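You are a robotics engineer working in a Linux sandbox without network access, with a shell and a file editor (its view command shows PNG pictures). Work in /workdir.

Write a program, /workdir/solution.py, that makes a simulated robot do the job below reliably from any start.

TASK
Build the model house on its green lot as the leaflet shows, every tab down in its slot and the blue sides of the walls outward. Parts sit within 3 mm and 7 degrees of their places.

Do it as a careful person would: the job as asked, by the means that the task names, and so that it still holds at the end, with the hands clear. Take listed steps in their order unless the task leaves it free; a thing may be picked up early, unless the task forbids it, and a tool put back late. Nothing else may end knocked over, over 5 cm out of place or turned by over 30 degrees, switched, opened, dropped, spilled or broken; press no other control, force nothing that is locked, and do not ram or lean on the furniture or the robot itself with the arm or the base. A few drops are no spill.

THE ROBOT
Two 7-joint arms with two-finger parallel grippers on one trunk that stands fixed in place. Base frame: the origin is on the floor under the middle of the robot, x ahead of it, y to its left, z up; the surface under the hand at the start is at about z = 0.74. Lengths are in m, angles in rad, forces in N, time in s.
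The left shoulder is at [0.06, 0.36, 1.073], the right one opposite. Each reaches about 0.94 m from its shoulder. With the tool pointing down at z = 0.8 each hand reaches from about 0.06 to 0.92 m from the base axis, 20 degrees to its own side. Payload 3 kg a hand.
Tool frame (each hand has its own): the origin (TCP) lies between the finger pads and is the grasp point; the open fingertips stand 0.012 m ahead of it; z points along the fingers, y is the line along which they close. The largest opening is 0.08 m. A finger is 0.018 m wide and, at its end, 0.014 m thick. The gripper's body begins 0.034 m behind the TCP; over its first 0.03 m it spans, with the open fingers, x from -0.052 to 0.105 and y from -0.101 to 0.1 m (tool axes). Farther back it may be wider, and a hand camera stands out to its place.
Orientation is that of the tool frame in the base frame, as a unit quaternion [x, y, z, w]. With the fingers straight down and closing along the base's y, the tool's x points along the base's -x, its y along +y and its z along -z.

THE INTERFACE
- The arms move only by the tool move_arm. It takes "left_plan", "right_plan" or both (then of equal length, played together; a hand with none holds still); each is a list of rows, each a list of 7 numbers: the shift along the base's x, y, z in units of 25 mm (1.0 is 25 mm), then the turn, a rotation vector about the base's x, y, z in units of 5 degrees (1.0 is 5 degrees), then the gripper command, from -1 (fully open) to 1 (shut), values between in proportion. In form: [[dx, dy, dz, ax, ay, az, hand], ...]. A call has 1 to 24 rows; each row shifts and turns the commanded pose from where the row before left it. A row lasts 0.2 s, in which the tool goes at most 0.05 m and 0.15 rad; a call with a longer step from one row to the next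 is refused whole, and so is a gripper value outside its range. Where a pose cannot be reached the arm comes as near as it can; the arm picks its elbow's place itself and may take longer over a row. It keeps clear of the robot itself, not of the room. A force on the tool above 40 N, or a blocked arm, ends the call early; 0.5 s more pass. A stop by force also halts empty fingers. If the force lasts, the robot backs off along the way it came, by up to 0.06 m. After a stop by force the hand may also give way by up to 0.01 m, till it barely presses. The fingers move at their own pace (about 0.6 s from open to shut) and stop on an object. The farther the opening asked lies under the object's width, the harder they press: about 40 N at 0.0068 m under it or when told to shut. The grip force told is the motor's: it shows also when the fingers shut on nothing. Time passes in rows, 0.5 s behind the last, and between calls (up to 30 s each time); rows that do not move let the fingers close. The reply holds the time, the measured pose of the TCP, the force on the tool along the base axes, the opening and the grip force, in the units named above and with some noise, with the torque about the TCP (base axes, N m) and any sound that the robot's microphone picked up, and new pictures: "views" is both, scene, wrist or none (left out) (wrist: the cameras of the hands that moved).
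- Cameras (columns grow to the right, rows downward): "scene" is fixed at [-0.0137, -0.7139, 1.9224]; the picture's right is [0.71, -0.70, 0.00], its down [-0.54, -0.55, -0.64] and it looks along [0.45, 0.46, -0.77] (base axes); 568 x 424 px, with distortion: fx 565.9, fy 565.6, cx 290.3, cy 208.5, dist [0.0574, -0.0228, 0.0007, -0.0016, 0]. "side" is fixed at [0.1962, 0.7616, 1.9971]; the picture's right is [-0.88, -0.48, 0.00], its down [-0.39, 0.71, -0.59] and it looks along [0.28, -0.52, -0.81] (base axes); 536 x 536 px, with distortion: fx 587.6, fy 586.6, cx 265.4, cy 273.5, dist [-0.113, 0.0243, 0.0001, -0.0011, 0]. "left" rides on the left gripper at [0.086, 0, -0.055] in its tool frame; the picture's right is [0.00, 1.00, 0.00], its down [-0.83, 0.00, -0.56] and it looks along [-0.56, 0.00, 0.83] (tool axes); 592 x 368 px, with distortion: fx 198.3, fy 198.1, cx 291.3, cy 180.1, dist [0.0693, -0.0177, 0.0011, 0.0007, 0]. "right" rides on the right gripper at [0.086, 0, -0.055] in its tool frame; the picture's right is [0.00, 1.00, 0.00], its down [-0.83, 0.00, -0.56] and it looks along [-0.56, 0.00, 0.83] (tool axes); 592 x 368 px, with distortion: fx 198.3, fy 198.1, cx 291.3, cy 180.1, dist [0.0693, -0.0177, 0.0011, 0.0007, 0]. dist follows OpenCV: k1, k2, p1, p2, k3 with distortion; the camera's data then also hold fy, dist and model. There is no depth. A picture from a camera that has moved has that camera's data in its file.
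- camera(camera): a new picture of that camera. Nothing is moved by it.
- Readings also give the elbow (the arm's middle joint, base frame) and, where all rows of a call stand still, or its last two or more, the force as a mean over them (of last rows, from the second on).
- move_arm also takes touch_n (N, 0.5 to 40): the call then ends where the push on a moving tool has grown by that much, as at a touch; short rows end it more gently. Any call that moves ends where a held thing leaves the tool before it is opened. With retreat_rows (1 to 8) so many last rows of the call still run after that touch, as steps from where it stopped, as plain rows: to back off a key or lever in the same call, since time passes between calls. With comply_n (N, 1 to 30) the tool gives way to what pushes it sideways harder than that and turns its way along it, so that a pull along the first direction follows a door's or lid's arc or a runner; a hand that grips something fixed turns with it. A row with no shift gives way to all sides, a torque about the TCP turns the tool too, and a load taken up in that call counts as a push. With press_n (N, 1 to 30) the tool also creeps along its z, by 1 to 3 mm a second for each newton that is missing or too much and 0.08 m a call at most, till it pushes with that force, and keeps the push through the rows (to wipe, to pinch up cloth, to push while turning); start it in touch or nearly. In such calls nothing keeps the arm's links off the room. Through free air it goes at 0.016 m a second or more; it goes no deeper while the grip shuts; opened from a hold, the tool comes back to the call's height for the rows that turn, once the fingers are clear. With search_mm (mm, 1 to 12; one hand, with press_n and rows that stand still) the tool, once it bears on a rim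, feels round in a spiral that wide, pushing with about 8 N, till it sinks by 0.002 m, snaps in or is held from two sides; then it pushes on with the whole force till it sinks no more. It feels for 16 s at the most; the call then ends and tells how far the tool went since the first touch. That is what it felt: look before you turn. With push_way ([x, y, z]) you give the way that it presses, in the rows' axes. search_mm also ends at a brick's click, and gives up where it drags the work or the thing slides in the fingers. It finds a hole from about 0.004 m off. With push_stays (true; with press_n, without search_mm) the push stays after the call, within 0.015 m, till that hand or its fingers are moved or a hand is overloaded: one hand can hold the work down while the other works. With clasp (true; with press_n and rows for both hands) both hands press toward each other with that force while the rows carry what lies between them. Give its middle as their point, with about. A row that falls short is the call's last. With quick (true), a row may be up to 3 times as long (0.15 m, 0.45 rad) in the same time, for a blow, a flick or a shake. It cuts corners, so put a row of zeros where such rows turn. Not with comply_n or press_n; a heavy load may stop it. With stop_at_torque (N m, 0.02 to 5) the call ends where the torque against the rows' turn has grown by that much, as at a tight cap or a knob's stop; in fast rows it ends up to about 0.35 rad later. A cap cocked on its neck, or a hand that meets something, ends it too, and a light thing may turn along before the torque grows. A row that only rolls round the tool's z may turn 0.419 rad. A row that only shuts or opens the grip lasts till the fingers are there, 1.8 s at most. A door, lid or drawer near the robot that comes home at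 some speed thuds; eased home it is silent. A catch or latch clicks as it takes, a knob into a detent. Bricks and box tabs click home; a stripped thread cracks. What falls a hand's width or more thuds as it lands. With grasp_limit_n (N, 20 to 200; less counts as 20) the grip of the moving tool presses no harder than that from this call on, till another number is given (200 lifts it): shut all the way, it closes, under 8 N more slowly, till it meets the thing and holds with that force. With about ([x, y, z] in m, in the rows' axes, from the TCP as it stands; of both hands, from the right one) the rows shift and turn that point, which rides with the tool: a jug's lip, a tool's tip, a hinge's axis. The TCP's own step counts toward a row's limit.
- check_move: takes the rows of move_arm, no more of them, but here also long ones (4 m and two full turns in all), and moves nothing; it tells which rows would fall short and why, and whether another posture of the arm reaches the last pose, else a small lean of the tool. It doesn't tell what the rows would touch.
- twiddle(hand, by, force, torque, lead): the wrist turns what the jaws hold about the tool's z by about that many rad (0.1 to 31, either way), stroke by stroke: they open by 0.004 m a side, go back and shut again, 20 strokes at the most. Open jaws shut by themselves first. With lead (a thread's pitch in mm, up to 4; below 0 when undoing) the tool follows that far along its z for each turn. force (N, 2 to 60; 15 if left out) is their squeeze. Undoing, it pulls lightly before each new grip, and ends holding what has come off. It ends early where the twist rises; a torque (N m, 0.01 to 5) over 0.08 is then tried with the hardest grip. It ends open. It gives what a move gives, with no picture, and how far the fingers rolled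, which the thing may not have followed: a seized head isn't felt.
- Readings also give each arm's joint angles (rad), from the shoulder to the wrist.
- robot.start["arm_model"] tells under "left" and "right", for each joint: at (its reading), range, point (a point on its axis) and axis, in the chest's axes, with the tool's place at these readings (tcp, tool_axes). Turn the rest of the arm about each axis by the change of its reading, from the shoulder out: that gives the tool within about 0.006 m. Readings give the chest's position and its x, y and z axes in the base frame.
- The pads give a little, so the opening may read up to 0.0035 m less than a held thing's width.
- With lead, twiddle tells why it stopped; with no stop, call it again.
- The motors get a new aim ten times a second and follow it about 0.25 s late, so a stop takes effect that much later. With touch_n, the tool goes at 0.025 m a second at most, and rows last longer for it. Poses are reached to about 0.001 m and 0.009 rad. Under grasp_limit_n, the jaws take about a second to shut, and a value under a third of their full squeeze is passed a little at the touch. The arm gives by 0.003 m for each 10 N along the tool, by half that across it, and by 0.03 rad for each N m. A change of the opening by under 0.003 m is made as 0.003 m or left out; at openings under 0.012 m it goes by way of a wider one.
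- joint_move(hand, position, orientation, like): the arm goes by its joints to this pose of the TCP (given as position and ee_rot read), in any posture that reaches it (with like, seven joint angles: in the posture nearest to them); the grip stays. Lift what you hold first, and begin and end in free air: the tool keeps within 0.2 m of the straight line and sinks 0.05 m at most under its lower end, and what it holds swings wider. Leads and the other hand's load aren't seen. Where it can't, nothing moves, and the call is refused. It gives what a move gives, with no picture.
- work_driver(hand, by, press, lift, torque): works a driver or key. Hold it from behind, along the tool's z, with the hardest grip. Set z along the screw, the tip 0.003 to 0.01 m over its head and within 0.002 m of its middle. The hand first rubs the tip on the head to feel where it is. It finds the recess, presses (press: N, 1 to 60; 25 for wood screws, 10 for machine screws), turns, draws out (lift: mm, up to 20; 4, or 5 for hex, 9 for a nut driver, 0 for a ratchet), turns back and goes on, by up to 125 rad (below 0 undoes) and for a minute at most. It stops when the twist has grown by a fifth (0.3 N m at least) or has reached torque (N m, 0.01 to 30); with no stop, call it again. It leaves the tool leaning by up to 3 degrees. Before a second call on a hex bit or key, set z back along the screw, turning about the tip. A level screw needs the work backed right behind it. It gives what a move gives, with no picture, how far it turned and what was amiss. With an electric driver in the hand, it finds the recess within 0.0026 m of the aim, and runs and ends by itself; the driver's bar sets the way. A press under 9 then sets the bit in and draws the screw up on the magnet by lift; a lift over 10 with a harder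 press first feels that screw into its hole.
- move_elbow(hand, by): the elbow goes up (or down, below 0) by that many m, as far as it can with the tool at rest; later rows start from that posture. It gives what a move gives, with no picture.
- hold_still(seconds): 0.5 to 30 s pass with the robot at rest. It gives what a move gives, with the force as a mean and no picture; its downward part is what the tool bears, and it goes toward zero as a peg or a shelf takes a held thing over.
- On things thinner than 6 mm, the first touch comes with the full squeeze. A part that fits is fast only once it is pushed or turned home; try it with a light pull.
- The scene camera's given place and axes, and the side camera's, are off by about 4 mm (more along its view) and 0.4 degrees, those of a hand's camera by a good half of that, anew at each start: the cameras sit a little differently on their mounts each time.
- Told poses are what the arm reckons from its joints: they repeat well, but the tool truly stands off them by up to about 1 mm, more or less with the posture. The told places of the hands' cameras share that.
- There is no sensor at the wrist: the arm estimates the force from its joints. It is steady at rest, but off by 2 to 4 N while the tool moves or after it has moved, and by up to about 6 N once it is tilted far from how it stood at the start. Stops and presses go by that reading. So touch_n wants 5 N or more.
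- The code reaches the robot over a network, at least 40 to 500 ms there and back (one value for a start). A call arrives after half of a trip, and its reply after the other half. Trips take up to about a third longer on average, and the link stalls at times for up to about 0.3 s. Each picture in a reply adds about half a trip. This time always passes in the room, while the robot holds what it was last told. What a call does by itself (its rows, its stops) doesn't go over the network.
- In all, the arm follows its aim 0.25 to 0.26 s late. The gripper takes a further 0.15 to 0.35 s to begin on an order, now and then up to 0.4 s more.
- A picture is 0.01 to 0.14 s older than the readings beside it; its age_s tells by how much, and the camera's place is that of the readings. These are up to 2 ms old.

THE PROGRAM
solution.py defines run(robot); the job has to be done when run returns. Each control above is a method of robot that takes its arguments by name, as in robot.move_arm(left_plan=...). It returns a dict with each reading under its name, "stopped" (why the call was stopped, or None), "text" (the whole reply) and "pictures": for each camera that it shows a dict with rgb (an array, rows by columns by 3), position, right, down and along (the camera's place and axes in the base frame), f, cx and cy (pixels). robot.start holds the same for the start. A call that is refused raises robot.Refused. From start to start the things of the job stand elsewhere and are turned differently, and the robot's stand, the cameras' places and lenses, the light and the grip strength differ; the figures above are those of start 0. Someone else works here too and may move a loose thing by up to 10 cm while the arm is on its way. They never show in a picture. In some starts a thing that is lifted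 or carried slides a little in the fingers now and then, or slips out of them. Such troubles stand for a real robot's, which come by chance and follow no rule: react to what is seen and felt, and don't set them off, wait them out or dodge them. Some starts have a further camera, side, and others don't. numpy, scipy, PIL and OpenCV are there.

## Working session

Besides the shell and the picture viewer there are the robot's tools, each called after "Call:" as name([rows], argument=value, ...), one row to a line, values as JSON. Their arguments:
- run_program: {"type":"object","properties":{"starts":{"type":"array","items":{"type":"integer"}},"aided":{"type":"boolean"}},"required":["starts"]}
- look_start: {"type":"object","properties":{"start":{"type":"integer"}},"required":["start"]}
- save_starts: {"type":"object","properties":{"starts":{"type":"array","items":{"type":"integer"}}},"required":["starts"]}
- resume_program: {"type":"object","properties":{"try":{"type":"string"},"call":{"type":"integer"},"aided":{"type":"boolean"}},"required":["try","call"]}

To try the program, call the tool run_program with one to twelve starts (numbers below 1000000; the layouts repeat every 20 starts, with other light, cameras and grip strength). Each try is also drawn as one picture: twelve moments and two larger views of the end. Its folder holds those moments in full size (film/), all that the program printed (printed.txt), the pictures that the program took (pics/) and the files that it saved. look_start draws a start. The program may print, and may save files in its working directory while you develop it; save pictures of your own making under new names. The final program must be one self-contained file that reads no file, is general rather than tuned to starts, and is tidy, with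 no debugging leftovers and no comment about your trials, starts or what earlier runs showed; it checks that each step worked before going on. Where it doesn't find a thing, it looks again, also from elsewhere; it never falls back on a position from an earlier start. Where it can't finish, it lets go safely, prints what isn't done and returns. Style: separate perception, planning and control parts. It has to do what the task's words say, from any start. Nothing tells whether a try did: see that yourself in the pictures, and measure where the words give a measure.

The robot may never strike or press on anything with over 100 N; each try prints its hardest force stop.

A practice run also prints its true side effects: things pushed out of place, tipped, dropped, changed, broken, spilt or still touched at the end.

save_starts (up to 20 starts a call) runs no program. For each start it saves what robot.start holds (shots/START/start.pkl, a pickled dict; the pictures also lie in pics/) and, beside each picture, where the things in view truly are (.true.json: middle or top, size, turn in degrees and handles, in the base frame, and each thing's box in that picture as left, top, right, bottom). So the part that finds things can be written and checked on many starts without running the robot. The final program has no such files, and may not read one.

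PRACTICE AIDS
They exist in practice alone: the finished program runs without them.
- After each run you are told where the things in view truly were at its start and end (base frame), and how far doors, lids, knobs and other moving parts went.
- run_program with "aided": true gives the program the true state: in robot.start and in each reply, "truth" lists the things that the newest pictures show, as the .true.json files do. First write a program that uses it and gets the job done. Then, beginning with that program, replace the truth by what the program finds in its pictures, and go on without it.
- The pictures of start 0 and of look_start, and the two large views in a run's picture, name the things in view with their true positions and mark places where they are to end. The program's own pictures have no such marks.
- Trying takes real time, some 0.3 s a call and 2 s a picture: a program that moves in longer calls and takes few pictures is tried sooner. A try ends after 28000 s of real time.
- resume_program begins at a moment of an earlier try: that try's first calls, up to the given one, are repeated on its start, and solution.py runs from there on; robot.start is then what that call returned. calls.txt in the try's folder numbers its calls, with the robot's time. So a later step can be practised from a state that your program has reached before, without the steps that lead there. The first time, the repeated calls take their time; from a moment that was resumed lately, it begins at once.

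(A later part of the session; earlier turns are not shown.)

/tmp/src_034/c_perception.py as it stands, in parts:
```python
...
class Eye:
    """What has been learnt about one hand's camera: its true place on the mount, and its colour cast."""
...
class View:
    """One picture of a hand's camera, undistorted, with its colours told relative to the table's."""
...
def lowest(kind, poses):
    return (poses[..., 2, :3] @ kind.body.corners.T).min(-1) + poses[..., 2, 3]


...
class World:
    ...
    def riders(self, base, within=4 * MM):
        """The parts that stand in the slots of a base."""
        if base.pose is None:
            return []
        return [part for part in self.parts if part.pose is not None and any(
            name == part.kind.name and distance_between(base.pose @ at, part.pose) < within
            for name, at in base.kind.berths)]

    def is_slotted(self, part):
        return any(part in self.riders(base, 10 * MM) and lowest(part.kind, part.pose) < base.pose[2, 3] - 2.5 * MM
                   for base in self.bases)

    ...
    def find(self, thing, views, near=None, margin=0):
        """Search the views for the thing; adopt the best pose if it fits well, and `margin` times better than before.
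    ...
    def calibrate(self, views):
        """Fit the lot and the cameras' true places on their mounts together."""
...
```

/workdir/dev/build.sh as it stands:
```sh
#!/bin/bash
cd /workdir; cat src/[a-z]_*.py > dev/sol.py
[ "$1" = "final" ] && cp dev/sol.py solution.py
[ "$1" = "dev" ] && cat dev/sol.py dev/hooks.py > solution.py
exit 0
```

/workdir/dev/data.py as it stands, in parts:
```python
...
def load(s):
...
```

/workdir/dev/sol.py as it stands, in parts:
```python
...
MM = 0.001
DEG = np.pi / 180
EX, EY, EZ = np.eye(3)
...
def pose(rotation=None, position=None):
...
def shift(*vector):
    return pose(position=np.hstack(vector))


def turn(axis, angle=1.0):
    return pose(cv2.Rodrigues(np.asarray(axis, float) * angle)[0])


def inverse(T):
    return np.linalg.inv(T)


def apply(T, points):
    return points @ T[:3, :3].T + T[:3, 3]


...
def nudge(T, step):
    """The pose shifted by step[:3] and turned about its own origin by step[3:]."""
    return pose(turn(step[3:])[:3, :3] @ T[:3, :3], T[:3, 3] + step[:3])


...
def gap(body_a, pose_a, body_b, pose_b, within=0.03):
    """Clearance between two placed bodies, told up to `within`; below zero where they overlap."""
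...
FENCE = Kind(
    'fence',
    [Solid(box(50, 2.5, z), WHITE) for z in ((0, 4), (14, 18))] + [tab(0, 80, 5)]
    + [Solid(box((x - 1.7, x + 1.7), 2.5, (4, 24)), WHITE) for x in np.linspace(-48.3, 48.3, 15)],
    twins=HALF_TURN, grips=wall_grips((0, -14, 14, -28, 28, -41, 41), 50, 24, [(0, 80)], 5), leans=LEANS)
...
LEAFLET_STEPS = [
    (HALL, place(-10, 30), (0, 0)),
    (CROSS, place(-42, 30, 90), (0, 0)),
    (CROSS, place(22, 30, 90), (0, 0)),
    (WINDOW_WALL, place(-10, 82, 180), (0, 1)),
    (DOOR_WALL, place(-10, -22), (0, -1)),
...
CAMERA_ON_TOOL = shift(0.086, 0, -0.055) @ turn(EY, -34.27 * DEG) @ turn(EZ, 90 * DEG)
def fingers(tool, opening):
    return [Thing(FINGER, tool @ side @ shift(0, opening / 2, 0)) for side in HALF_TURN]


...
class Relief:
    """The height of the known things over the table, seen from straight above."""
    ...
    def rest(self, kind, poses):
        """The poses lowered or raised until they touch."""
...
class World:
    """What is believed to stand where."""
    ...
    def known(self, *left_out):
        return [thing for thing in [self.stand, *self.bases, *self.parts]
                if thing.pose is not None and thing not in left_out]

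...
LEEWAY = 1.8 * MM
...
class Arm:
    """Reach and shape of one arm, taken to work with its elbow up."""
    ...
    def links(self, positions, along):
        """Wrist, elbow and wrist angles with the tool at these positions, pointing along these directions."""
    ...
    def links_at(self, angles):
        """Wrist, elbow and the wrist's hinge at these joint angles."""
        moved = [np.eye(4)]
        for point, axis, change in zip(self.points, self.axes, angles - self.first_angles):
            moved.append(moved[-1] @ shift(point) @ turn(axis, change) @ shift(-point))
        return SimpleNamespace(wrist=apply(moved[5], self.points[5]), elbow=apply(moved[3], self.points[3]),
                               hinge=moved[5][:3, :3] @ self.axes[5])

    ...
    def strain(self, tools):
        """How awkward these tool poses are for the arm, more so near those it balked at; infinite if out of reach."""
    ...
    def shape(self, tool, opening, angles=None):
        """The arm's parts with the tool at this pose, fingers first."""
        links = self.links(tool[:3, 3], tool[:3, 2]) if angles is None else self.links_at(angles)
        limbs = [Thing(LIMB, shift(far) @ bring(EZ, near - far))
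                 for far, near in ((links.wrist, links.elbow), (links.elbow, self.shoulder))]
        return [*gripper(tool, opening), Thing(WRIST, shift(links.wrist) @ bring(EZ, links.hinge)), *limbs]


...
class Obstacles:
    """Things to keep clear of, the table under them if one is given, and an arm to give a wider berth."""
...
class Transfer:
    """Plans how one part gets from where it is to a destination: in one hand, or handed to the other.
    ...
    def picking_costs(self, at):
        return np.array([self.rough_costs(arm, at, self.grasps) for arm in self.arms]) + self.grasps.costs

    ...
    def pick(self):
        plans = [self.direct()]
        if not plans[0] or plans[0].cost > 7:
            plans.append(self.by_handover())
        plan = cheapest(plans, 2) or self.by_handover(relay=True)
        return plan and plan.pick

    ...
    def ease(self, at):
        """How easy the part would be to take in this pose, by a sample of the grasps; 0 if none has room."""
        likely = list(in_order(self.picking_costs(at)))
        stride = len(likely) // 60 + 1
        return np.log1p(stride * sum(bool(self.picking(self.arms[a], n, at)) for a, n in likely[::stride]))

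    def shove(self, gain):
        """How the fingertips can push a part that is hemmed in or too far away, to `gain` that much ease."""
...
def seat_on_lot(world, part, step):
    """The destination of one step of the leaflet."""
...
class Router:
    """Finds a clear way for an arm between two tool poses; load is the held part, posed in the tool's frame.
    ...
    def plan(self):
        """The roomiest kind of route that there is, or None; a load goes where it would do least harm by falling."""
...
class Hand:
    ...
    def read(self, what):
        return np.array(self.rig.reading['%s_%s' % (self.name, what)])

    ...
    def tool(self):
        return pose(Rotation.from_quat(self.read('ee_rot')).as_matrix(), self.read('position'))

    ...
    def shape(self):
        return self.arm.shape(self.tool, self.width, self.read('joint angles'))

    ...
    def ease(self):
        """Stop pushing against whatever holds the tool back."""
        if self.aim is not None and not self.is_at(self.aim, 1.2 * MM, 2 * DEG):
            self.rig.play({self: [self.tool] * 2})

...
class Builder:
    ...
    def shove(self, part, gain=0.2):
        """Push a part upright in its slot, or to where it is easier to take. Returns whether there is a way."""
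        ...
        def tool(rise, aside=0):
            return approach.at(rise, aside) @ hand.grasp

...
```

```bash
cd /workdir/dev; sed -n 244,256p ../src/b_kit.py; sed -n 565,690p ../src/d_planning.py; cat > t80.py <<'EOF'
"""rebuild the end of 235 and ask the planner"""
import os,sys,pickle,types,time
os.environ['OMP_NUM_THREADS']=os.environ['OPENBLAS_NUM_THREADS']='1'
exec(open('/workdir/dev/sol.py').read())
np.set_printoptions(precision=3,suppress=True,linewidth=200)
def world_of(lay):
    P,T=pickle.load(open(f'/workdir/dev/world{lay}.pkl','rb')); w=World(); vars(w.table).update(T)
    for t,p in zip([w.stand,*w.bases,*w.parts],P): t.pose=p
    return w
st=pickle.load(open('/workdir/shots/0/start.pkl','rb')); arms=[Arm(h,st) for h in ('left','right')]
if __name__=='__main__':
    w=world_of(15); print(w.lot.middle,w.rack.middle)
    for p,s in zip(w.parts,LEAFLET_STEPS): p.pose=w.lot.pose@s[1]
    f=w.parts[-1]; print([r[:3,:3] for r in FENCE.rests])
    for r in FENCE.rests:
        T=turn(EZ,-9*DEG)@r
        if abs(T[2,1])>.9 and abs(T[1,0])<.3 and T[1,2]<0: break
    else: print('none')
    T[:3,3]+=(0.626,0.103,0.742)-apply(T,FENCE.body.middle); f.pose=Relief(w.known(f),w.table).rest(FENCE,T[None])[0]; print(f.pose)
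    pickle.dump(f.pose,open('/tmp/fence235.pkl','wb'))
    dest=seat_on_lot(w,f,LEAFLET_STEPS[-1])
    for sq in (0,LEEWAY,2*LEEWAY):
        t=Transfer(w,arms,f,dest,[],sq); t0=time.time(); print(sq,np.isfinite(t.picking_costs(f.pose)).sum(1),t.ease(f.pose),t.pick(),time.time()-t0)
    t=Transfer(w,arms,f,None,[])
    for g in (.2,-np.inf):
        t0=time.time(); p=t.shove(g); print(g,p and (p.stroke,p.tool),time.time()-t0)
EOF
python t80.py
```

```text
    + [((x, 0, z), EY, 6) for x in (-48, 48) for z in (28, 14)]
    + [((side * 47.6, 0, 23.6), unit([side * 0.232, 0, 1]), 69) for side in (-1, 1)])
FENCE = Kind(
    'fence',
    [Solid(box(50, 2.5, z), WHITE) for z in ((0, 4), (14, 18))] + [tab(0, 80, 5)]
    + [Solid(box((x - 1.7, x + 1.7), 2.5, (4, 24)), WHITE) for x in np.linspace(-48.3, 48.3, 15)],
    twins=HALF_TURN, grips=wall_grips((0, -14, 14, -28, 28, -41, 41), 50, 24, [(0, 80)], 5), leans=LEANS)
CHIMNEY = Kind(
    'chimney', [Solid(box(9, 12, (0, 104)), BRICK), tab(0, 12, 18)], twins=HALF_TURN,
    grips=[((0, 0, z), axis, width) for z in (96, 84, 68, 50, 30, 12) for axis, width in ((EX, 18), (EY, 24))])
PORCH = Kind(
    'porch',
    [Solid(box(20, 11, (0, 4)), WHITE), Solid(box(21, 11, (39, 45)), WHITE), tab(0, 28, 12)]
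PUSHING_STANCES = [*(turn(EY, lean * DEG) for lean in (0, -20, -40)),
                   *(turn(EX, lean * DEG) @ turn(EZ, 90 * DEG) for lean in (0, -30, 30))]
MEETING_TURNS = np.array([bring(EZ, way) @ spin for way in sphere_points(60) if way[2] < 0.2 for spin in ANY_TURN[::2]])


def seat_on_lot(world, part, step):
    """The destination of one step of the leaflet."""
    kind, at, side = step
    seat, stops, side = world.lot.pose @ at, [np.eye(4), *kind.leans], world.lot.pose[:3, :2] @ side * 14 * MM
    scene, heights = Obstacles(world.known(part)), np.arange(22, 130, 4) * MM
    height = next((height for height in heights
                   if scene.room([Thing(kind, shift(side + height * EZ) @ seat)], 9 * MM) >= 8 * MM), heights[-1])
    points = landmarks(kind, shift(side + 0.024 * EZ) @ seat)
    return Destination([seat @ stop @ twin for stop in stops for twin in kind.twins],
                       np.repeat(1.5 * np.arange(len(stops)), len(kind.twins)), side, height,
                       np.array([scene.hidden(points, points.mean(0) + 0.11 * way).mean() for way in SIGHT_LINES]))


def wobble(kind, rest):
    """What speaks against leaving a thing in this orientation: how easily it topples, and how far."""
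    corners, weight = apply(rest, kind.body.corners), apply(rest, kind.skin.point.mean(0))
    heights = [apply(other, kind.skin.point.mean(0))[2] - lowest(kind, other) for other in (rest, *kind.rests)]
    foot = corners[corners[:, 2] < corners[:, 2].min() + 0.5 * MM] - weight
    lean = np.arctan2(max(min((foot @ spin[:3, 0]).max() for spin in ANY_TURN), 0), heights[0])
    return (heights[0] - min(heights)) / (8 * MM) * np.exp(-lean / (4 * DEG))


def free_spots(world, part, count):
    """Points of the bare table near a part but away from everything else and from the edges, and their costs."""
    table = world.table
    spots = table.grid((table.low[0] + 0.09, table.low[1] + 0.15), (0.76, table.high[1] - 0.15), 0.05).reshape(-1, 3)
    free = np.min([thing.kind.body.distance(apply(inverse(thing.pose), spots + 0.005 * EZ))
                   for thing in world.known(part)], 0) - part.kind.body.radius
    costs = np.linalg.norm((spots - part.middle)[:, :2], axis=1) + 5 * np.exp(-free / 0.03)
    chosen = np.argsort(costs)[:count]
    return spots[chosen], costs[chosen]


def over_free_ground(world, arm, part):
    """Tool poses, best first, from which a part can be lowered onto the bare table however it hangs in the fingers."""
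    spots, costs = free_spots(world, part, 30)
    lows = np.array([shift(spot) @ spin @ turn(EY, np.pi) for spot in spots for spin in ANY_TURN[::3]])
    highs = shift(0, 0, 2 * part.kind.body.radius) @ lows
    return [highs[k] for k, in in_order(np.repeat(costs, 8) + 0.2 * (arm.strain(lows) + arm.strain(highs)), 8)]


def ground_poses(world, part, count, *stances):
    """Poses in which a part could be left on the bare table, and their costs."""
    kind, (spots, costs) = part.kind, free_spots(world, part, count)
    poses, drawbacks = [], []
    for rest in [*(nearest_rest(kind, rest, part.pose) for rest in kind.rests), *stances]:
        lying = (np.array(ANY_TURN[::3]) @ shift(-apply(rest, kind.body.middle) * (1, 1, 0) - lowest(kind, rest) * EZ)
                 @ rest)
        poses += [shift(spot) @ at for spot in spots for at in lying]
        drawbacks += [np.repeat(costs, len(lying)) + wobble(kind, rest)]
    return np.array(poses), np.concatenate(drawbacks)


def best_destination(kind, poses, costs, count):
    chosen = [k for k, in in_order(costs, count)]
    return Destination(poses[chosen], costs[chosen], twins=kind.twins[::1 + len(kind.twins) // 12]) if chosen else None


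def free_ground(world, part, count):
    """Anywhere out of the way, if it can be lying much as it does now."""
    poses, costs = ground_poses(world, part, 6, pose(part.pose[:3, :3]))
    return best_destination(part.kind, poses, costs + 2 * np.linalg.norm(poses[:, 2, :3] - part.pose[2, :3], axis=1),
                            count)


def staging_ground(onward):
    """Places on the table from which one hand can make this transfer."""
    poses, costs = ground_poses(onward.world, onward.part, 30)
    grasps, onward_costs = onward.grasps, []
    for arm in onward.arms:
        placing = onward.seat_costs(arm, grasps).min(0) + grasps.costs
        usable = list(itertools.islice((n for n, in in_order(placing) if onward.best_place(arm, n)), 100))
        if usable:
            some = Grasps(grasps.poses[usable], grasps.widths[usable], placing[usable])
            onward_costs.append([(onward.rough_costs(arm, at, some) + some.costs).min() for at in poses])
    return best_destination(onward.part.kind, poses, costs + np.min(onward_costs, 0), 80) if onward_costs else None


class Approach:
    """The last stretch of a part's way into its slot; it follows the lot wherever that is seen to be."""

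    def __init__(self, world, part, seat, destination):
        self.world, self.part, self.on_lot = world, part, inverse(world.lot.pose) @ seat
        self.side, self.height = destination.side, destination.height
        self.hover = shift(self.side) @ seat @ shift(0, 0, self.height)
        self.leaning = self.on_lot[2, 2] < np.cos(2 * DEG)

    @property
    def seat(self):
        return nearest_twin(self.part.kind, self.world.lot.pose @ self.on_lot, self.part.pose)

    @property
    def offset(self):
        """Where the part is, in the axes of its seat."""
        return (inverse(self.seat) @ self.part.pose)[:3, 3]

    def at(self, rise, aside=0):
        return shift(aside * self.side) @ self.seat @ shift(0, 0, rise)


def is_skimming(table, part, tool):
    """Whether fingers at this pose nearly touch the ground, and yet get hold of no more than a rim of the part."""
    x, _, z = apply(inverse(tool) @ part.pose, part.kind.body.wire).T
    clearance = lowest(FINGER, tool) - table.support(tool[:3, 3])
    return tool[2, 2] < -0.9 and clearance < 3.5 * MM and (z[np.abs(x) < 9 * MM] > 4.5 * MM).all()


def burdens(world, part):
    """The other parts that would be carried along or upset if this one were lifted."""
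    return [other for other in world.known(part) if other in world.parts and any(
        gap(part.kind.body, shift(0, 0, lift) @ part.pose, other.kind.body, other.pose) < -1.5 * MM
        for lift in (0.006, 0.012, 0.025, 0.04))]


def plan_press(world, arms, part):
    """A tool pose in which the shut fingertips rest on top of a part, toward its higher end."""
    crest = apply(part.pose, part.kind.body.corners[part.kind.body.corners[:, 2] > part.kind.body.high[2] - 1 * MM])
    top = crest.mean(0) + min(np.ptp(crest[:, 2]) / (6 * MM), 0.5) * (crest[crest[:, 2].argmax()] - crest.mean(0))
    tools = np.array([shift(top) @ spin @ turn(EY, np.pi + lean) @ shift(18 * MM * np.sin(lean), 0, -12 * MM)
                      for lean in np.array([0, -15, 15, -28, 28]) * DEG for spin in ANY_TURN])
    costs = np.array([arm.strain(tools) + arm.strain(shift(0.02 * EZ) @ tools) / 2 + 15 * (1 + tools[:, 2, 2])
[ 0.589 -0.037  0.75 ] [0.691 0.305 0.748]
[array([[1., 0., 0.],
       [0., 1., 0.],
       [0., 0., 1.]]), array([[ 0.,  0.,  1.],
       [ 0.,  1.,  0.],
       [-1.,  0.,  0.]]), array([[ 0.28, -0.96,  0.  ],
       [-0.96, -0.28,  0.  ],
       [-0.  , -0.  , -1.  ]]), array([[ 1.,  0.,  0.],
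       [ 0.,  0., -1.],
       [ 0.,  1.,  0.]])]
[[ 0.988  0.    -0.156  0.627]
 [-0.156  0.    -0.988  0.111]
 [ 0.     1.     0.     0.742]
 [ 0.     0.     0.     1.   ]]
0 [0 0] 0.0 None 0.09292221069335938
0.0018000000000000002 [0 0] 0.0 None 0.0913231372833252
0.0036000000000000003 [0 0] 0.0 None 0.08935713768005371
0.2 (array([ 0.098, -0.029,  0.   ]), array([[-0.246, -0.959, -0.142,  0.561],
       [-0.83 ,  0.284, -0.479,  0.121],
       [ 0.5  ,  0.   , -0.866,  0.757],
       [ 0.   ,  0.   ,  0.   ,  1.   ]])) 2.816131114959717
-inf (array([ 0.098, -0.029,  0.   ]), array([[-0.246, -0.959, -0.142,  0.561],
       [-0.83 ,  0.284, -0.479,  0.121],
       [ 0.5  ,  0.   , -0.866,  0.757],
       [ 0.   ,  0.   ,  0.   ,  1.   ]])) 3.2084083557128906
```

```bash
cd /workdir/dev; cat > t81.py <<'EOF'
"""perturb the 235 fence and ask for a shove"""
from t80 import *
w=world_of(15)
for p,s in zip(w.parts,LEAFLET_STEPS): p.pose=w.lot.pose@s[1]
f=w.parts[-1]; P=pickle.load(open('/tmp/fence235.pkl','rb')); rng=np.random.default_rng(0)
for i in range(10):
    f.pose=nudge(P,np.r_[rng.normal(size=2)*.003,0,0,0,rng.normal()*3*DEG]); t=Transfer(w,arms,f,None,[]); t0=time.time()
    p=t.shove(.2); q=p or t.shove(-np.inf)
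    print(f.middle,bool(p),q and (q.arm.name,q.stroke,q.tool[:3,2],round(q.cost,1)),round(time.time()-t0,1))
EOF
python t81.py; cat resurvey.py | head -40; ls ../runs/034_start235/pics/620*; cat ../runs/034_start235/pics/620_left.json | head -c 600
```

```text
[0.627 0.103 0.742] True ('left', array([ 0.099, -0.027,  0.   ]), array([-0.129, -0.483, -0.866]), np.float64(1.7)) 3.0
[0.626 0.101 0.742] True ('left', array([ 0.099, -0.027,  0.   ]), array([-0.129, -0.483, -0.866]), np.float64(1.7)) 2.8
[0.63  0.106 0.742] True ('left', array([ 0.099, -0.027,  0.   ]), array([-0.129, -0.483, -0.866]), np.float64(1.7)) 3.2
[0.622 0.101 0.742] True ('left', array([ 0.098, -0.029,  0.   ]), array([-0.142, -0.479, -0.866]), np.float64(2.4)) 2.7
[0.619 0.102 0.742] True ('left', array([ 0.098, -0.029,  0.   ]), array([-0.142, -0.479, -0.866]), np.float64(2.4)) 3.0
[0.624 0.101 0.742] True ('left', array([ 0.098, -0.029,  0.   ]), array([-0.142, -0.479, -0.866]), np.float64(2.4)) 2.9
[0.627 0.106 0.742] True ('left', array([0.103, 0.   , 0.   ]), array([ 0.   , -0.5  , -0.866]), np.float64(2.1)) 3.2
[0.63  0.101 0.742] True ('left', array([ 0.098, -0.029,  0.   ]), array([-0.142, -0.479, -0.866]), np.float64(1.7)) 3.0
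[0.628 0.103 0.742] True ('left', array([ 0.098, -0.029,  0.   ]), array([-0.142, -0.479, -0.866]), np.float64(2.4)) 3.1
[0.623 0.102 0.742] True ('left', array([ 0.098, -0.029,  0.   ]), array([-0.142, -0.479, -0.866]), np.float64(2.4)) 2.9
"""resurvey.py PLACED [count]: a solution.py that surveys afresh with that many parts taken as placed, then goes on"""
import sys,os
n=int(sys.argv[1]); count=int(sys.argv[2]) if len(sys.argv)>2 else 15
os.system('./build.sh dev')
import pickle,base64,zlib
first={k:v for k,v in pickle.load(open('/workdir/shots/0/start.pkl','rb')).items() if k not in('pictures','truth','text')}
open('/workdir/solution.py','a').write('''
import base64 as _b64, zlib as _z
_FIRST = _pickle.loads(_z.decompress(_b64.b64decode(%r)))
_init = Builder.__init__
def _resumed(b, robot):
    now = robot.start; robot.start = dict(_FIRST, **{k: now[k] for k in ('chest position', 'chest axes')}); _init(b, robot); robot.start = now
    b.rig.call('hold_still', seconds=0.5)
def _build(b):
    W, S, N = b.world, b.scout, %d
    views = S.sweep_table(28, 0); W.table.find_edges(views); W.stand.pose = find_stand(views, W.table)
    W.lot.pose = flat_pose(*_LOT)
    for p in W.parts[:N]: p.pose = b.seat(p)
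    W.find(W.lot, views, (W.lot.middle, 0.03)); W.calibrate(views)
    W.rack.pose = flat_pose(*_RACK)
    for p, k in zip(W.parts[:7] + W.parts[14:], range(8)):
        if W.parts.index(p) > N: p.pose = W.rack.pose @ RACK_SLOTS[k]
    S.find_all([W.rack, W.strip], views)
    S.find_all(sorted((p for p in W.parts[N:] if p.pose is None), key=lambda p: -p.kind.skin.area), views)
    W.calibrate(views + [v for h in b.rig.hands for v in S.look_round(W.lot, 0.22, [h])])
    for p in W.parts[:N]: p.pose = b.seat(p)
    b.placed = W.parts[:N]
    for part in W.parts[N:][:%d]:
        b.persist(b.install, part); b.placed.append(part)
Builder.__init__, Builder.build = _resumed, _build
_LOT, _RACK = %s
'''%(base64.b64encode(zlib.compress(pickle.dumps(first))).decode(),n,count,sys.argv[3]))
../runs/034_start235/pics/620_left.json
../runs/034_start235/pics/620_left.png
{"position": [0.4665, 0.171, 1.0184], "right": [0.5005, 0.8658, 0.0036], "down": [0.6215, -0.3621, 0.6947], "along": [0.6027, -0.3454, -0.7193], "f": 198.3, "cx": 291.3, "cy": 180.1, "fy": 198.1, "dist": [0.0693, -0.0177, 0.0011, 0.0007, 0], "model": "radial", "age_s": 0.046}
```

```bash
cd /workdir/dev; cat see.py | head -40; grep -n "def is_slotted" -A10 ../src/c_perception.py; grep -n "    def find" -A32 ../src/c_perception.py | sed -n '/def find(/,$p' | head -60; grep -n "^class View" -A22 ../src/c_perception.py
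```

```text
"""see.py RUN scale w h name call[,call..]: state after each call, last two views with overlay, centred on the named (or held) part. Caches states."""
from replay import *
import functools
def states(run,calls):
    f=f'/tmp/{run}.states'; S=pickle.load(open(f,'rb')) if os.path.exists(f) else None
    if S is None:
        m=module(run); S={}; shots=[]
        class F(Fake):
            def __getattr__(s,name):
                g=Fake.__getattr__(s,name)
                def call(**k):
                    b=m._S.builder; W=b.world
                    S[s.n]=dict(poses=[t.pose for t in [W.stand,*W.bases,*W.parts]],table={k:v for k,v in vars(W.table).items() if k!="bases"},hands=[(h.name,h.eye.mount,h.eye.table_colour,h.part and W.parts.index(h.part),h.grasp,h.part_width,h.tool,h.width) for h in b.rig.hands],placed=len(b.placed))
                    return g(**k)
                return call
        try: m.run(F(run,10**9),open(os.devnull,'w'))
        except Stop: pass
        pickle.dump(S,open(f,'wb'))
    return S
from data import *
def scene(run,n,pics=None):
    """world as believed after call n (just before n+1), with the views of the given calls"""
    S=states(run,0)[n]; w=World(); vars(w.table).update(S['table'])
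    for t,p in zip([w.stand,*w.bases,*w.parts],S['poses']): t.pose=p
    eyes={}; w.held=None; w.S=S
    for name,mount,col,part,grasp,pw,tool,width in S['hands']:
        e=eyes[name]=Eye(); e.mount,e.table_colour=mount,col
        if part is not None: w.held,w.tool,w.hand,w.grasp,w.width=w.parts[part],tool,name,grasp,pw
    V=[]; rd=None
    for i,(name,k,r) in enumerate(records(run)):
        if i==0: w.arms=[Arm(h,r) for h in('left','right')]; A=dict(zip(('left','right'),w.arms))
        if name!='camera': rd=r
        elif i in (pics or (n-1,n)):
            h=k['camera']; o='left' if h=='right' else 'right'; w.truth=r.get('truth')
            V.append(View(eyes[h],r['pictures'][h],fingers(tool_of(rd,h),rd[h+'_gripper_width'])+A[o].shape(tool_of(rd,o),rd[o+'_gripper_width'],np.array(rd[o+'_joint angles'])),w.known(),w.table))
        if i>=n: break
    return w,V
if __name__=='__main__':
    run,sc,W,H,name=sys.argv[1:6]; ims=[]
    for n in sys.argv[6:]:
667:    def is_slotted(self, part):
668-        return any(part in self.riders(base, 10 * MM) and lowest(part.kind, part.pose) < base.pose[2, 3] - 2.5 * MM
669-                   for base in self.bases)
670-
671-    def move(self, thing, to):
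672-        for rider in self.riders(thing):
673-            rider.pose = to @ inverse(thing.pose) @ rider.pose
674-        thing.pose = to
675-
676-    def forget(self, thing):
677-        """Give up the place of a part; a base keeps its own till it is found, for the sake of its riders."""
681:    def find(self, thing, views, near=None, margin=0):
682-        """Search the views for the thing; adopt the best pose if it fits well, and `margin` times better than before.
683-
684-        Returns whether it does, and where the best pose lies (None if nothing looks like the thing).
685-        """
686-        known = self.known(thing, *self.riders(thing))
687-        found = search(thing.kind, views, known, self.table, near, thing in self.bases, thing.pose)
688-        if found is None:
689-            return False, None
690-        best, fit = self.fit_loaded(thing, found[0].pose, views, known) if thing in self.bases else found
691-        unmistakable = thing is self.lot and thing.pose is None and fit.plausible and fit.colour > 2
692-        sure = unmistakable or fit.good and (not margin or fit.score > margin * judge(thing, views).score)
693-        if sure:
694-            self.move(thing, best.pose)
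695-        if sure and thing in self.parts:
696-            self.check_ends(thing, views)
697-        return sure, best.middle
698-
699-    def fit_loaded(self, base, at, views, known):
700-        """Fit a base with the parts that stand in it: they hide much of it, and tell which end is which."""
701-        if base.pose is not None:
702-            cargo = [(rider.kind, inverse(base.pose) @ rider.pose) for rider in self.riders(base)]
703-            at = min(at @ HALF_TURN, key=lambda T: angle_between(T, base.pose))
704-        else:
705-            cargo = list(zip(RACK_ORDER, RACK_SLOTS)) if base is self.rack else []
706-            at = max(at @ base.kind.twins, key=lambda T: sum(
707-                colour_scores(kind, (T @ slot)[None], views, None)[0][0] for kind, slot in cargo))
708-        for view in views:
709-            view.expect(known + [Thing(kind, at @ slot) for kind, slot in cargo])
710-        return polish(base.kind, at, views, self.table, True)
711-
712-    def fill_rack(self):
713-        """Until each is looked at, the walls are taken to stand in the rack as the kit is packed."""
172:class View:
173-    """One picture of a hand's camera, undistorted, with its colours told relative to the table's."""
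174-
175-    def __init__(self, eye, picture, robot_parts, things, table):
176-        self.eye, self.slack, self.table = eye, np.eye(4), table
177-        axes = np.array([picture['right'], picture['down'], picture['along']]).T
178-        self.told = pose(Rotation.from_matrix(axes).as_matrix(), picture['position'])
179-        self.focal, self.centre = picture['f'], np.array([picture['cx'], picture['cy']]) - 0.5
180-        self.size = np.array(picture['rgb'].shape[1::-1])
181-        lenses = [np.array([[self.focal, 0, self.centre[0]], [0, focal_y, self.centre[1]], [0, 0, 1]])
182-                  for focal_y in (picture.get('fy', self.focal), self.focal)]
183-        maps = cv2.initUndistortRectifyMap(lenses[0], np.array(picture.get('dist', [0.0] * 5), float), None,
184-                                           lenses[1], tuple(self.size), cv2.CV_32FC1)
185-        rgb = cv2.remap(np.ascontiguousarray(picture['rgb']), *maps, cv2.INTER_CUBIC)
186-        self.blind = self.blind_spots(maps, robot_parts)
187-        self.rgb = cv2.GaussianBlur(rgb, (0, 0), 0.6)
188-        logs = np.log(self.rgb.astype(np.float32) + DARK_FLOOR)
189-        self.table_colour = self.balance(logs, things)
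190-        colours = colour_of(logs - self.table_colour.astype(np.float32))
191-        bins = ((np.arcsinh(colours / COLOUR_SCALE) - COLOUR_LOW) / COLOUR_STEP).astype(np.int32)
192-        self.code = np.ravel_multi_index(np.moveaxis(bins, -1, 0), COLOUR_BINS, mode='clip').astype(np.int32)
193-        self.backdrop = self.inland = self.odds = self.ceiling = None
194-
```

```bash
cd /workdir/dev; sed -n 640,670p ../src/c_perception.py; cat > t82.py <<'EOF'
from t80 import *
import json
from PIL import Image
w=world_of(15)
for p,s in zip(w.parts,LEAFLET_STEPS): p.pose=w.lot.pose@s[1]
f=w.parts[-1]; P=pickle.load(open('/tmp/fence235.pkl','rb')); f.pose=P
def view(n,eye,run='034_start235'):
    import glob
    fn=glob.glob(f'/workdir/runs/{run}/pics/{n}_*.png')[0]; pic=json.load(open(fn[:-3]+'json')); pic['rgb']=np.array(Image.open(fn).convert('RGB'))
    cam=pose(np.array([pic['right'],pic['down'],pic['along']]).T,pic['position'])
    return View(eye,pic,fingers(cam@inverse(CAMERA_ON_TOOL),.079),w.known(),w.table)
eye=Eye(); V=[view(n,eye) for n in (620,622,624,626)]
w.calibrate(V); print(w.table.height, w.lot.middle)
for vs in (V[:2],V[2:],V):
    print(w.find(f,vs,(f.middle,.15)),f.pose, lowest(FENCE,f.pose)); print('slotted',w.is_slotted(f),[f in w.riders(b,10*MM) for b in w.bases])
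    print(Transfer(w,arms,f,None,[]).shove(.2) is not None)
EOF
python t82.py
```

```text
    poses = np.array([flat_pose(x, y, table.height, yaw * DEG) for x in np.arange(0.9, 1.25, 0.025)
                      for y in np.arange(-0.4, 0.41, 0.05) for yaw in range(-30, 31, 10)])
    guesses = climb(SHEET_FOOT, poses, views, table, True, np.random.default_rng(0))
    return best_of(polish(STAND, guess, views, table, True) for guess in guesses)[0].pose


class World:
    """What is believed to stand where."""

    def __init__(self):
        self.stand, self.lot, self.rack, self.strip = [Thing(kind) for kind in (STAND, LOT, RACK, STRIP)]
        self.bases = [self.lot, self.rack, self.strip]
        self.table = Table(self.bases)
        self.parts = [Thing(kind) for kind, _, _ in LEAFLET_STEPS]

    def known(self, *left_out):
        return [thing for thing in [self.stand, *self.bases, *self.parts]
                if thing.pose is not None and thing not in left_out]

    def riders(self, base, within=4 * MM):
        """The parts that stand in the slots of a base."""
        if base.pose is None:
            return []
        return [part for part in self.parts if part.pose is not None and any(
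            name == part.kind.name and distance_between(base.pose @ at, part.pose) < within
            for name, at in base.kind.berths)]

    def is_slotted(self, part):
        return any(part in self.riders(base, 10 * MM) and lowest(part.kind, part.pose) < base.pose[2, 3] - 2.5 * MM
                   for base in self.bases)

0.741528665569571 [ 0.588 -0.036  0.752]
(True, array([0.625, 0.103, 0.741])) [[ 0.987  0.004 -0.162  0.627]
 [-0.162  0.01  -0.987  0.111]
 [-0.003  1.     0.01   0.741]
 [ 0.     0.     0.     1.   ]] 0.7382759685270345
slotted False [False, False, False]
False
(True, array([0.627, 0.104, 0.741])) [[ 0.986 -0.004 -0.167  0.628]
 [-0.167 -0.026 -0.986  0.112]
 [-0.     1.    -0.026  0.741]
 [ 0.     0.     0.     1.   ]] 0.7382587099789255
slotted False [False, False, False]
False
(True, array([0.626, 0.104, 0.741])) [[ 0.986 -0.003 -0.166  0.628]
 [-0.166 -0.045 -0.985  0.112]
 [-0.004  0.999 -0.045  0.741]
 [ 0.     0.     0.     1.   ]] 0.7374858602626484
slotted False [False, False, False]
False
```

```bash
cd /workdir; grep -n "^def \|^class \|    def " src/c_perception.py | awk -F'[ (]+' '{printf "%s %s; ", $1, $3=="" ? $2 : $3}'; echo; sed -n '/^def polish/,/^def find_stand/p' src/c_perception.py; sed -n '/    def confirm/,$p' src/c_perception.py
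```

```text
40:def ):; 56:def mixture):; 65:def logs):; 69:class Canvas:; 73: __init__; 76: copy; 79: draw; 91: cropped; 103: fill; 124:class Table:; 127: __init__; 131: support; 137: grid; 141: inset; 145: find_edges; 153: brightness_steps; 164:class Eye:; 167: __init__; 172:class View:; 175: __init__; 196: camera; 199: blank; 203: blind_spots; 210: bare_table; 222: balance; 239: expect; 253: pixels; 257: index; 262: evidence; 270:def kind,; 290:def view,; 327:class Freedom:; 330: __init__; 335: motion; 338: moved; 342:def frame,; 347:def fits,; 390:def thing,; 405:class Relief:; 409: __init__; 416: at; 420: rest; 429:def kind,; 433:def kind,; 459:def poses,; 467:def kind,; 482:def kind,; 502:def part,; 517:def thing,; 521:def thing):; 525:def kind,; 529:def at):; 533:def ):; 537:def kind,; 543:def thing,; 553:def kind,; 569:def candidates):; 573:def candidate,; 578:def thing,; 587:def thing,; 593:def thing,; 599:def kind,; 636:def views,; 646:class World:; 649: __init__; 655: known; 659: riders; 667: is_slotted; 671: move; 676: forget; 681: find; 699: fit_loaded; 712: fill_rack; 718: absent; 738: review; 745: calibrate; 757: confirm; 767: best_fit; 772: fitted; 782: fit_in_hand; 787: fitted; 790: contested; 813: check_ends; 826: fit_in_slot; 836: fit_with_lot; 
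def polish(kind, guess, views, table, level=False):
    """Fit a guess to the edges; returns the thing so posed and how well it fits."""
    thing = Thing(kind, guess)
    adjust({thing: level_freedom(thing) if level else loose_freedom(thing)}, views)
    fit = judge(thing, views)
    rested = Thing(kind, rested_pose(thing, table))
    if (not level and angle_between(rested.pose, thing.pose) < 14 * DEG
            and abs(rested.middle - thing.middle)[2] < 6 * MM):
        adjust({rested: level_freedom(rested)}, views, (3, 2, 2))
        rested_fit = judge(rested, views)
        rested_fit.score += 0.08 * abs(rested_fit.score)
        if rested_fit.score > fit.score:
            return rested, rested_fit
    return thing, fit


def best_of(candidates):
    return max(candidates, key=lambda pair: pair[1].score)


def favoured(candidate, factor):
    candidate[1].score *= factor
    return candidate


def turn_over(thing, fit, views, table, level=False):
    """Of a fitted thing and the same turned end for end, the one that fits best."""
    kind, is_lopsided = thing.kind, len(thing.kind.twins) == 1
    flips = [kind.half_turn(EZ)] if is_lopsided else []
    if not level:
        flips += [kind.half_turn(axis, with_tabs) for axis in (EX, EY)[:1 + is_lopsided] for with_tabs in (False, True)]
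    return best_of([(thing, fit), *(polish(kind, thing.pose @ flip, views, table, level) for flip in flips)])


def is_convincing(thing, fit, table, rivalled):
    """Whether a fit needs no further search: it is clear, and has beaten a rival or rests as things do."""
    return (fit.good and fit.edges > 0.65
            and (rivalled or angle_between(rested_pose(thing, table), thing.pose) < 2 * DEG))


def is_buried(thing, known):
    """Whether much of a thing would lie inside other things."""
    points = apply(thing.pose, thing.kind.skin.point[:200].astype(float))
    return any((other.kind.body.distance(apply(inverse(other.pose), points)) < -2 * MM).mean() > 0.4 for other in known)


def search(kind, views, known, table, near=None, level=False, hint=None):
    """The best pose of a thing of this kind in the views, on the whole table or `near` (point, radius).

    Returns the thing and its fit, or None. A `level` thing stands upright on the table; a `hint`
    is the pose in which it was last seen.
    """
    rng, found = np.random.default_rng(len(views)), []
    for view in views:
        view.expect(known)
    berths = np.array([host.pose @ at @ flip for host in known for name, at in host.kind.berths
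                       if name == kind.name for flip in HALF_TURN])
    if hint is not None:
        found.append(polish(kind, hint, views, table, level))
        kept = [at for at in berths if distance_between(at, hint) < 4 * MM
                and angle_between(nearest_twin(kind, at, hint), hint) < 8 * DEG]
        found.append(favoured(polish(kind, kept[0], views, table, True), 1.3) if kept
                     else turn_over(*found[0], views, table, level))
    if len(berths):
        found += [favoured(polish(kind, guess, views, table, True), 1.1)
                  for guess in distinct(kind, berths, colour_scores(kind, berths, views, None)[0], 2, 5 * MM)]
    radius, middle, relief = kind.body.radius, kind.body.middle, Relief([] if level else known, table)
    turns = np.array([spin @ rest for rest in kind.rests[:1 if level else None] for spin in ANY_TURN])
    for tried, spot in enumerate(unexplained_spots(kind, views, table, 4 if near else 9, near)):
        if found and is_convincing(*best_of(found), table, tried):
            break
        poses = np.repeat(turns, 900 // len(turns), 0)
        if not level:
            poses = np.vstack([poses, scatter(poses[::2], middle, 0, 0.6, rng)])
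        poses[:, :3, 3] = np.r_[spot, 0] - poses[:, :3, :3] @ middle
        poses = relief.rest(kind, scatter(poses, middle, 0.2 * radius * (1 - EZ), 0.1 * EZ, rng))
        best = best_of(polish(kind, guess, views, table, level)
                       for guess in climb(kind, poses, views, table, level, rng))
        best = turn_over(*best, views, table, level)
        found += [] if is_buried(best[0], known) else [best]
    return best_of(found) if found else None


def find_stand(views, table):
    def confirm(self, part, view):
        """Whether a close view shows everything as it is believed to be; it trims the part's pose."""
        view.expect(self.known(part))
        trimmed = Thing(part.kind, part.pose)
        adjust({trimmed: Freedom(shift(part.middle), (1.2, 1.2, 0.5), (0.7, 0.7, 1.5))}, [view], (5, 4, 3, 2))
        if not judge(trimmed, [view]).good:
            return False
        part.pose = trimmed.pose
        return True

    def best_fit(self, kind, guesses, freedom, views, doubt):
        """Fit each guess within its freedom; one that ends far from the first must do better by the share `doubt`.

        The first view sets the frame, the others may be a little off it. Returns the pose and its fit.
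        """
        def fitted(guess):
            trial = Thing(kind, guess)
            adjust({trial: freedom(guess)}, views, (5, 4, 3, 2), {view: view_freedom() for view in views[1:]})
            fit = judge(trial, views)
            for view in views:
                view.slack = np.eye(4)
            return favoured((trial.pose, fit), 1 - doubt * min(misfit(trial, guesses[0]).worst / (6 * MM), 1))

        return best_of(map(fitted, guesses))

    def fit_in_hand(self, part, tool, views):
        """Fit a held part, which can only have slid, swung or, if round, rolled between the pads. Returns the fit.

        A pose far from the believed one must match more edges, not only a larger share of fewer.
        """
        def fitted(*guesses):
            return self.best_fit(part.kind, guesses, lambda _: held_freedom(part.kind, tool), views, 0.3)

        def contested(*guesses):
            at, fit = fitted(part.pose, *guesses)
            if misfit(part, at).worst < 6 * MM:
                return at, fit
            far, near = fitted(at), fitted(part.pose)
            return far if far[1].matched > near[1].matched + 20 else near

        for view in views:
            view.expect(self.known(part), aloft=True)
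        downhill = unit(tool[2, 1] * tool[:3, 1] - EZ)
        rolled = [shift(tool[:3, 3]) @ turn((part.pose @ spin)[:3, 0], angle * DEG) @ shift(-tool[:3, 3]) @ part.pose
                  for angle in (8, 20) for spin in ANY_TURN[::4] if part.kind.is_round]
        at, fit = contested(*(shift(sag * MM * downhill) @ part.pose for sag in (3, 6, 9)), *rolled,
                            *slid_poses(part, tool, views, [(2, 2, 2), (5, 5, 6), (8, 8, 25)]))
        if not fit.good:
            swung = contested(*slid_poses(part, tool, views, [(7, 7, 80)], [(4, 4, 6)], [(2, 2, 3)]))
            at, fit = swung if swung[1].good else (at, fit)
        as_believed = fit.plausible and misfit(part, at).worst < 4 * MM
        if fit.good or as_believed:
            part.pose = at
        fit.credible = fit.good or as_believed and fit.edges > 0.48
        return fit

    def check_ends(self, part, views):
        """Turn a part's pose end for end if the views show a tab where its top should be."""
        if not part.kind.tabs:
            return
        upended = Thing(part.kind, part.pose @ part.kind.half_turn(EY))
        for view in views:
            view.expect(self.known())
        (score,), (covered,) = colour_scores(part.kind.tabs, upended.pose[None], views, None)
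        for view in views:
            view.expect(self.known(part))
        if score > 0.7 * covered + 20 and judge(upended, views).good:
            part.pose = upended.pose

    def fit_in_slot(self, part, seat, views):
        """Fit a part that should stand in its slot, where it can only sit high or rock. Returns the fit."""
        for view in views:
            view.expect(self.known(part))
        guesses = [seat @ shift(0, 0, rise * MM) @ turn(EY, rock * DEG)
                   for rise, rock in ((0, 0), (3, 0), (6, 0), (3, 3), (3, -3))]
        part.pose = self.best_fit(part.kind, guesses, slot_freedom, views, 0.15)[0]
        self.check_ends(part, views)
        return self.fit_with_lot(part, slot_freedom(part.pose), views)[0]

    def fit_with_lot(self, part, freedom, views):
        """Fit a part and the lot together, in the frame of the first view. Returns how well each fits."""
        lot = Thing(LOT, self.lot.pose)
        for view in views:
            view.expect(self.known(self.lot, part))
            view.slack = np.eye(4)
        adjust({part: freedom, lot: Freedom(lot.pose, (2, 2, 0.8), (0.15, 0.15, 1))}, views, (5, 4, 3, 2, 2),
               {view: view_freedom() for view in views[1:]})
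        for view in views:
            view.expect(self.known(self.lot))
        lot_fit = judge(lot, views)
        if lot_fit.good or lot_fit.plausible:
            riders = [rider for rider in self.riders(self.lot) if rider is not part]
            for thing in [*riders, self.lot]:
                thing.pose = lot.pose @ inverse(self.lot.pose) @ thing.pose
        for view in views:
            view.expect(self.known(part))
        return judge(part, views), lot_fit
```

```bash
cd /workdir/dev; cat > t83.py <<'EOF'
from t80 import *
s=pickle.load(open('/workdir/runs/035_start232/s.pkl','rb'))
T={h:pose(Rotation.from_quat(s[h+'_ee_rot']).as_matrix(),s[h+'_position']) for h in('left','right')}
L,R=arms
right=R.shape(T['right'],s['right_gripper_width'],np.array(s['right_joint angles']))
for dz in (0,.003,.025,.05,.1):
    left=L.shape(shift(0,0,dz)@T['left'],.079,np.array(s['left_joint angles']) if dz==0 else None)
    g=sorted((round(1e3*gap(a.kind.body,a.pose,b.kind.body,b.pose,.2)),i,a.kind.name,j,b.kind.name) for i,a in enumerate(left) for j,b in enumerate(right))
    print(dz,g[:4])
print(T['left']); print(L.links(T['left'][:3,3],T['left'][:3,2])); print(L.links_at(np.array(s['left_joint angles']))); print(R.links_at(np.array(s['right_joint angles'])))
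print(L.strain(T['left']))
w=world_of(12)
for p,st_ in zip(w.parts[:9],LEAFLET_STEPS): p.pose=w.lot.pose@st_[1]
for sc in (Obstacles(w.known()+right,w.table),Obstacles(w.known(),w.table,right)):
    r=Router(L,None,sc,T['left'],L.parking,(.079,.079)); print(r.end_rooms); rt=r.plan(); print([[np.round(l[-1][:3,3],3) for l in half] for half in rt])
EOF
python t83.py; grep -l "the arm would meet" ../runs/*/log.txt 2>/dev/null | head; grep -c "did not get where" ../runs/*/printed.txt | grep -v ":0"
```

```text
0 [(21, 1, 'finger', 3, 'wrist'), (23, 2, 'hand', 4, 'limb'), (32, 1, 'finger', 4, 'limb'), (33, 0, 'finger', 3, 'wrist')]
0.003 [(21, 1, 'finger', 3, 'wrist'), (24, 2, 'hand', 4, 'limb'), (31, 1, 'finger', 4, 'limb'), (33, 0, 'finger', 3, 'wrist')]
0.025 [(28, 2, 'hand', 4, 'limb'), (29, 1, 'finger', 3, 'wrist'), (30, 1, 'finger', 4, 'limb'), (38, 0, 'finger', 3, 'wrist')]
0.05 [(33, 2, 'hand', 4, 'limb'), (41, 1, 'finger', 4, 'limb'), (44, 1, 'finger', 3, 'wrist'), (46, 0, 'finger', 3, 'wrist')]
0.1 [(49, 1, 'finger', 4, 'limb'), (53, 2, 'hand', 4, 'limb'), (77, 0, 'finger', 3, 'wrist'), (79, 0, 'finger', 4, 'limb')]
[[-0.605  0.501  0.619  0.567]
 [ 0.35   0.865 -0.359  0.01 ]
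 [-0.716 -0.001 -0.698  1.118]
 [ 0.     0.     0.     1.   ]]
namespace(wrist=array([0.445, 0.164, 1.226]), elbow=array([0.127, 0.326, 1.391]), hinge=array([0.782, 0.206, 0.588]), outward=array([-0.067, -0.91 ,  0.409]), spare=np.float64(0.26151343936926413), bend=np.float64(0.037524974028787794), twist=np.float64(1.0020326732673623))
namespace(wrist=array([0.401, 0.137, 1.202]), elbow=array([0.11 , 0.318, 1.393]), hinge=array([0.663, 0.715, 0.222]))
namespace(wrist=array([ 0.666, -0.117,  1.107]), elbow=array([ 0.319, -0.247,  1.237]), hinge=array([-0.337,  0.941, -0.003]))
inf
[0.01, 0.01]
[[array([0.567, 0.01 , 1.14 ])], [array([0.36, 0.5 , 1.14]), array([0.36, 0.5 , 1.1 ])]]
[np.float64(0.008464582872390746), 0.01]
[[array([0.567, 0.01 , 1.16 ])], [array([0.36, 0.5 , 1.16]), array([0.36, 0.5 , 1.1 ])]]
../runs/012_start10/printed.txt:2
../runs/012_start8/printed.txt:5
../runs/014_start17/printed.txt:1
../runs/014_start32/printed.txt:1
../runs/031_start225/printed.txt:1
../runs/034_start232/printed.txt:50
```

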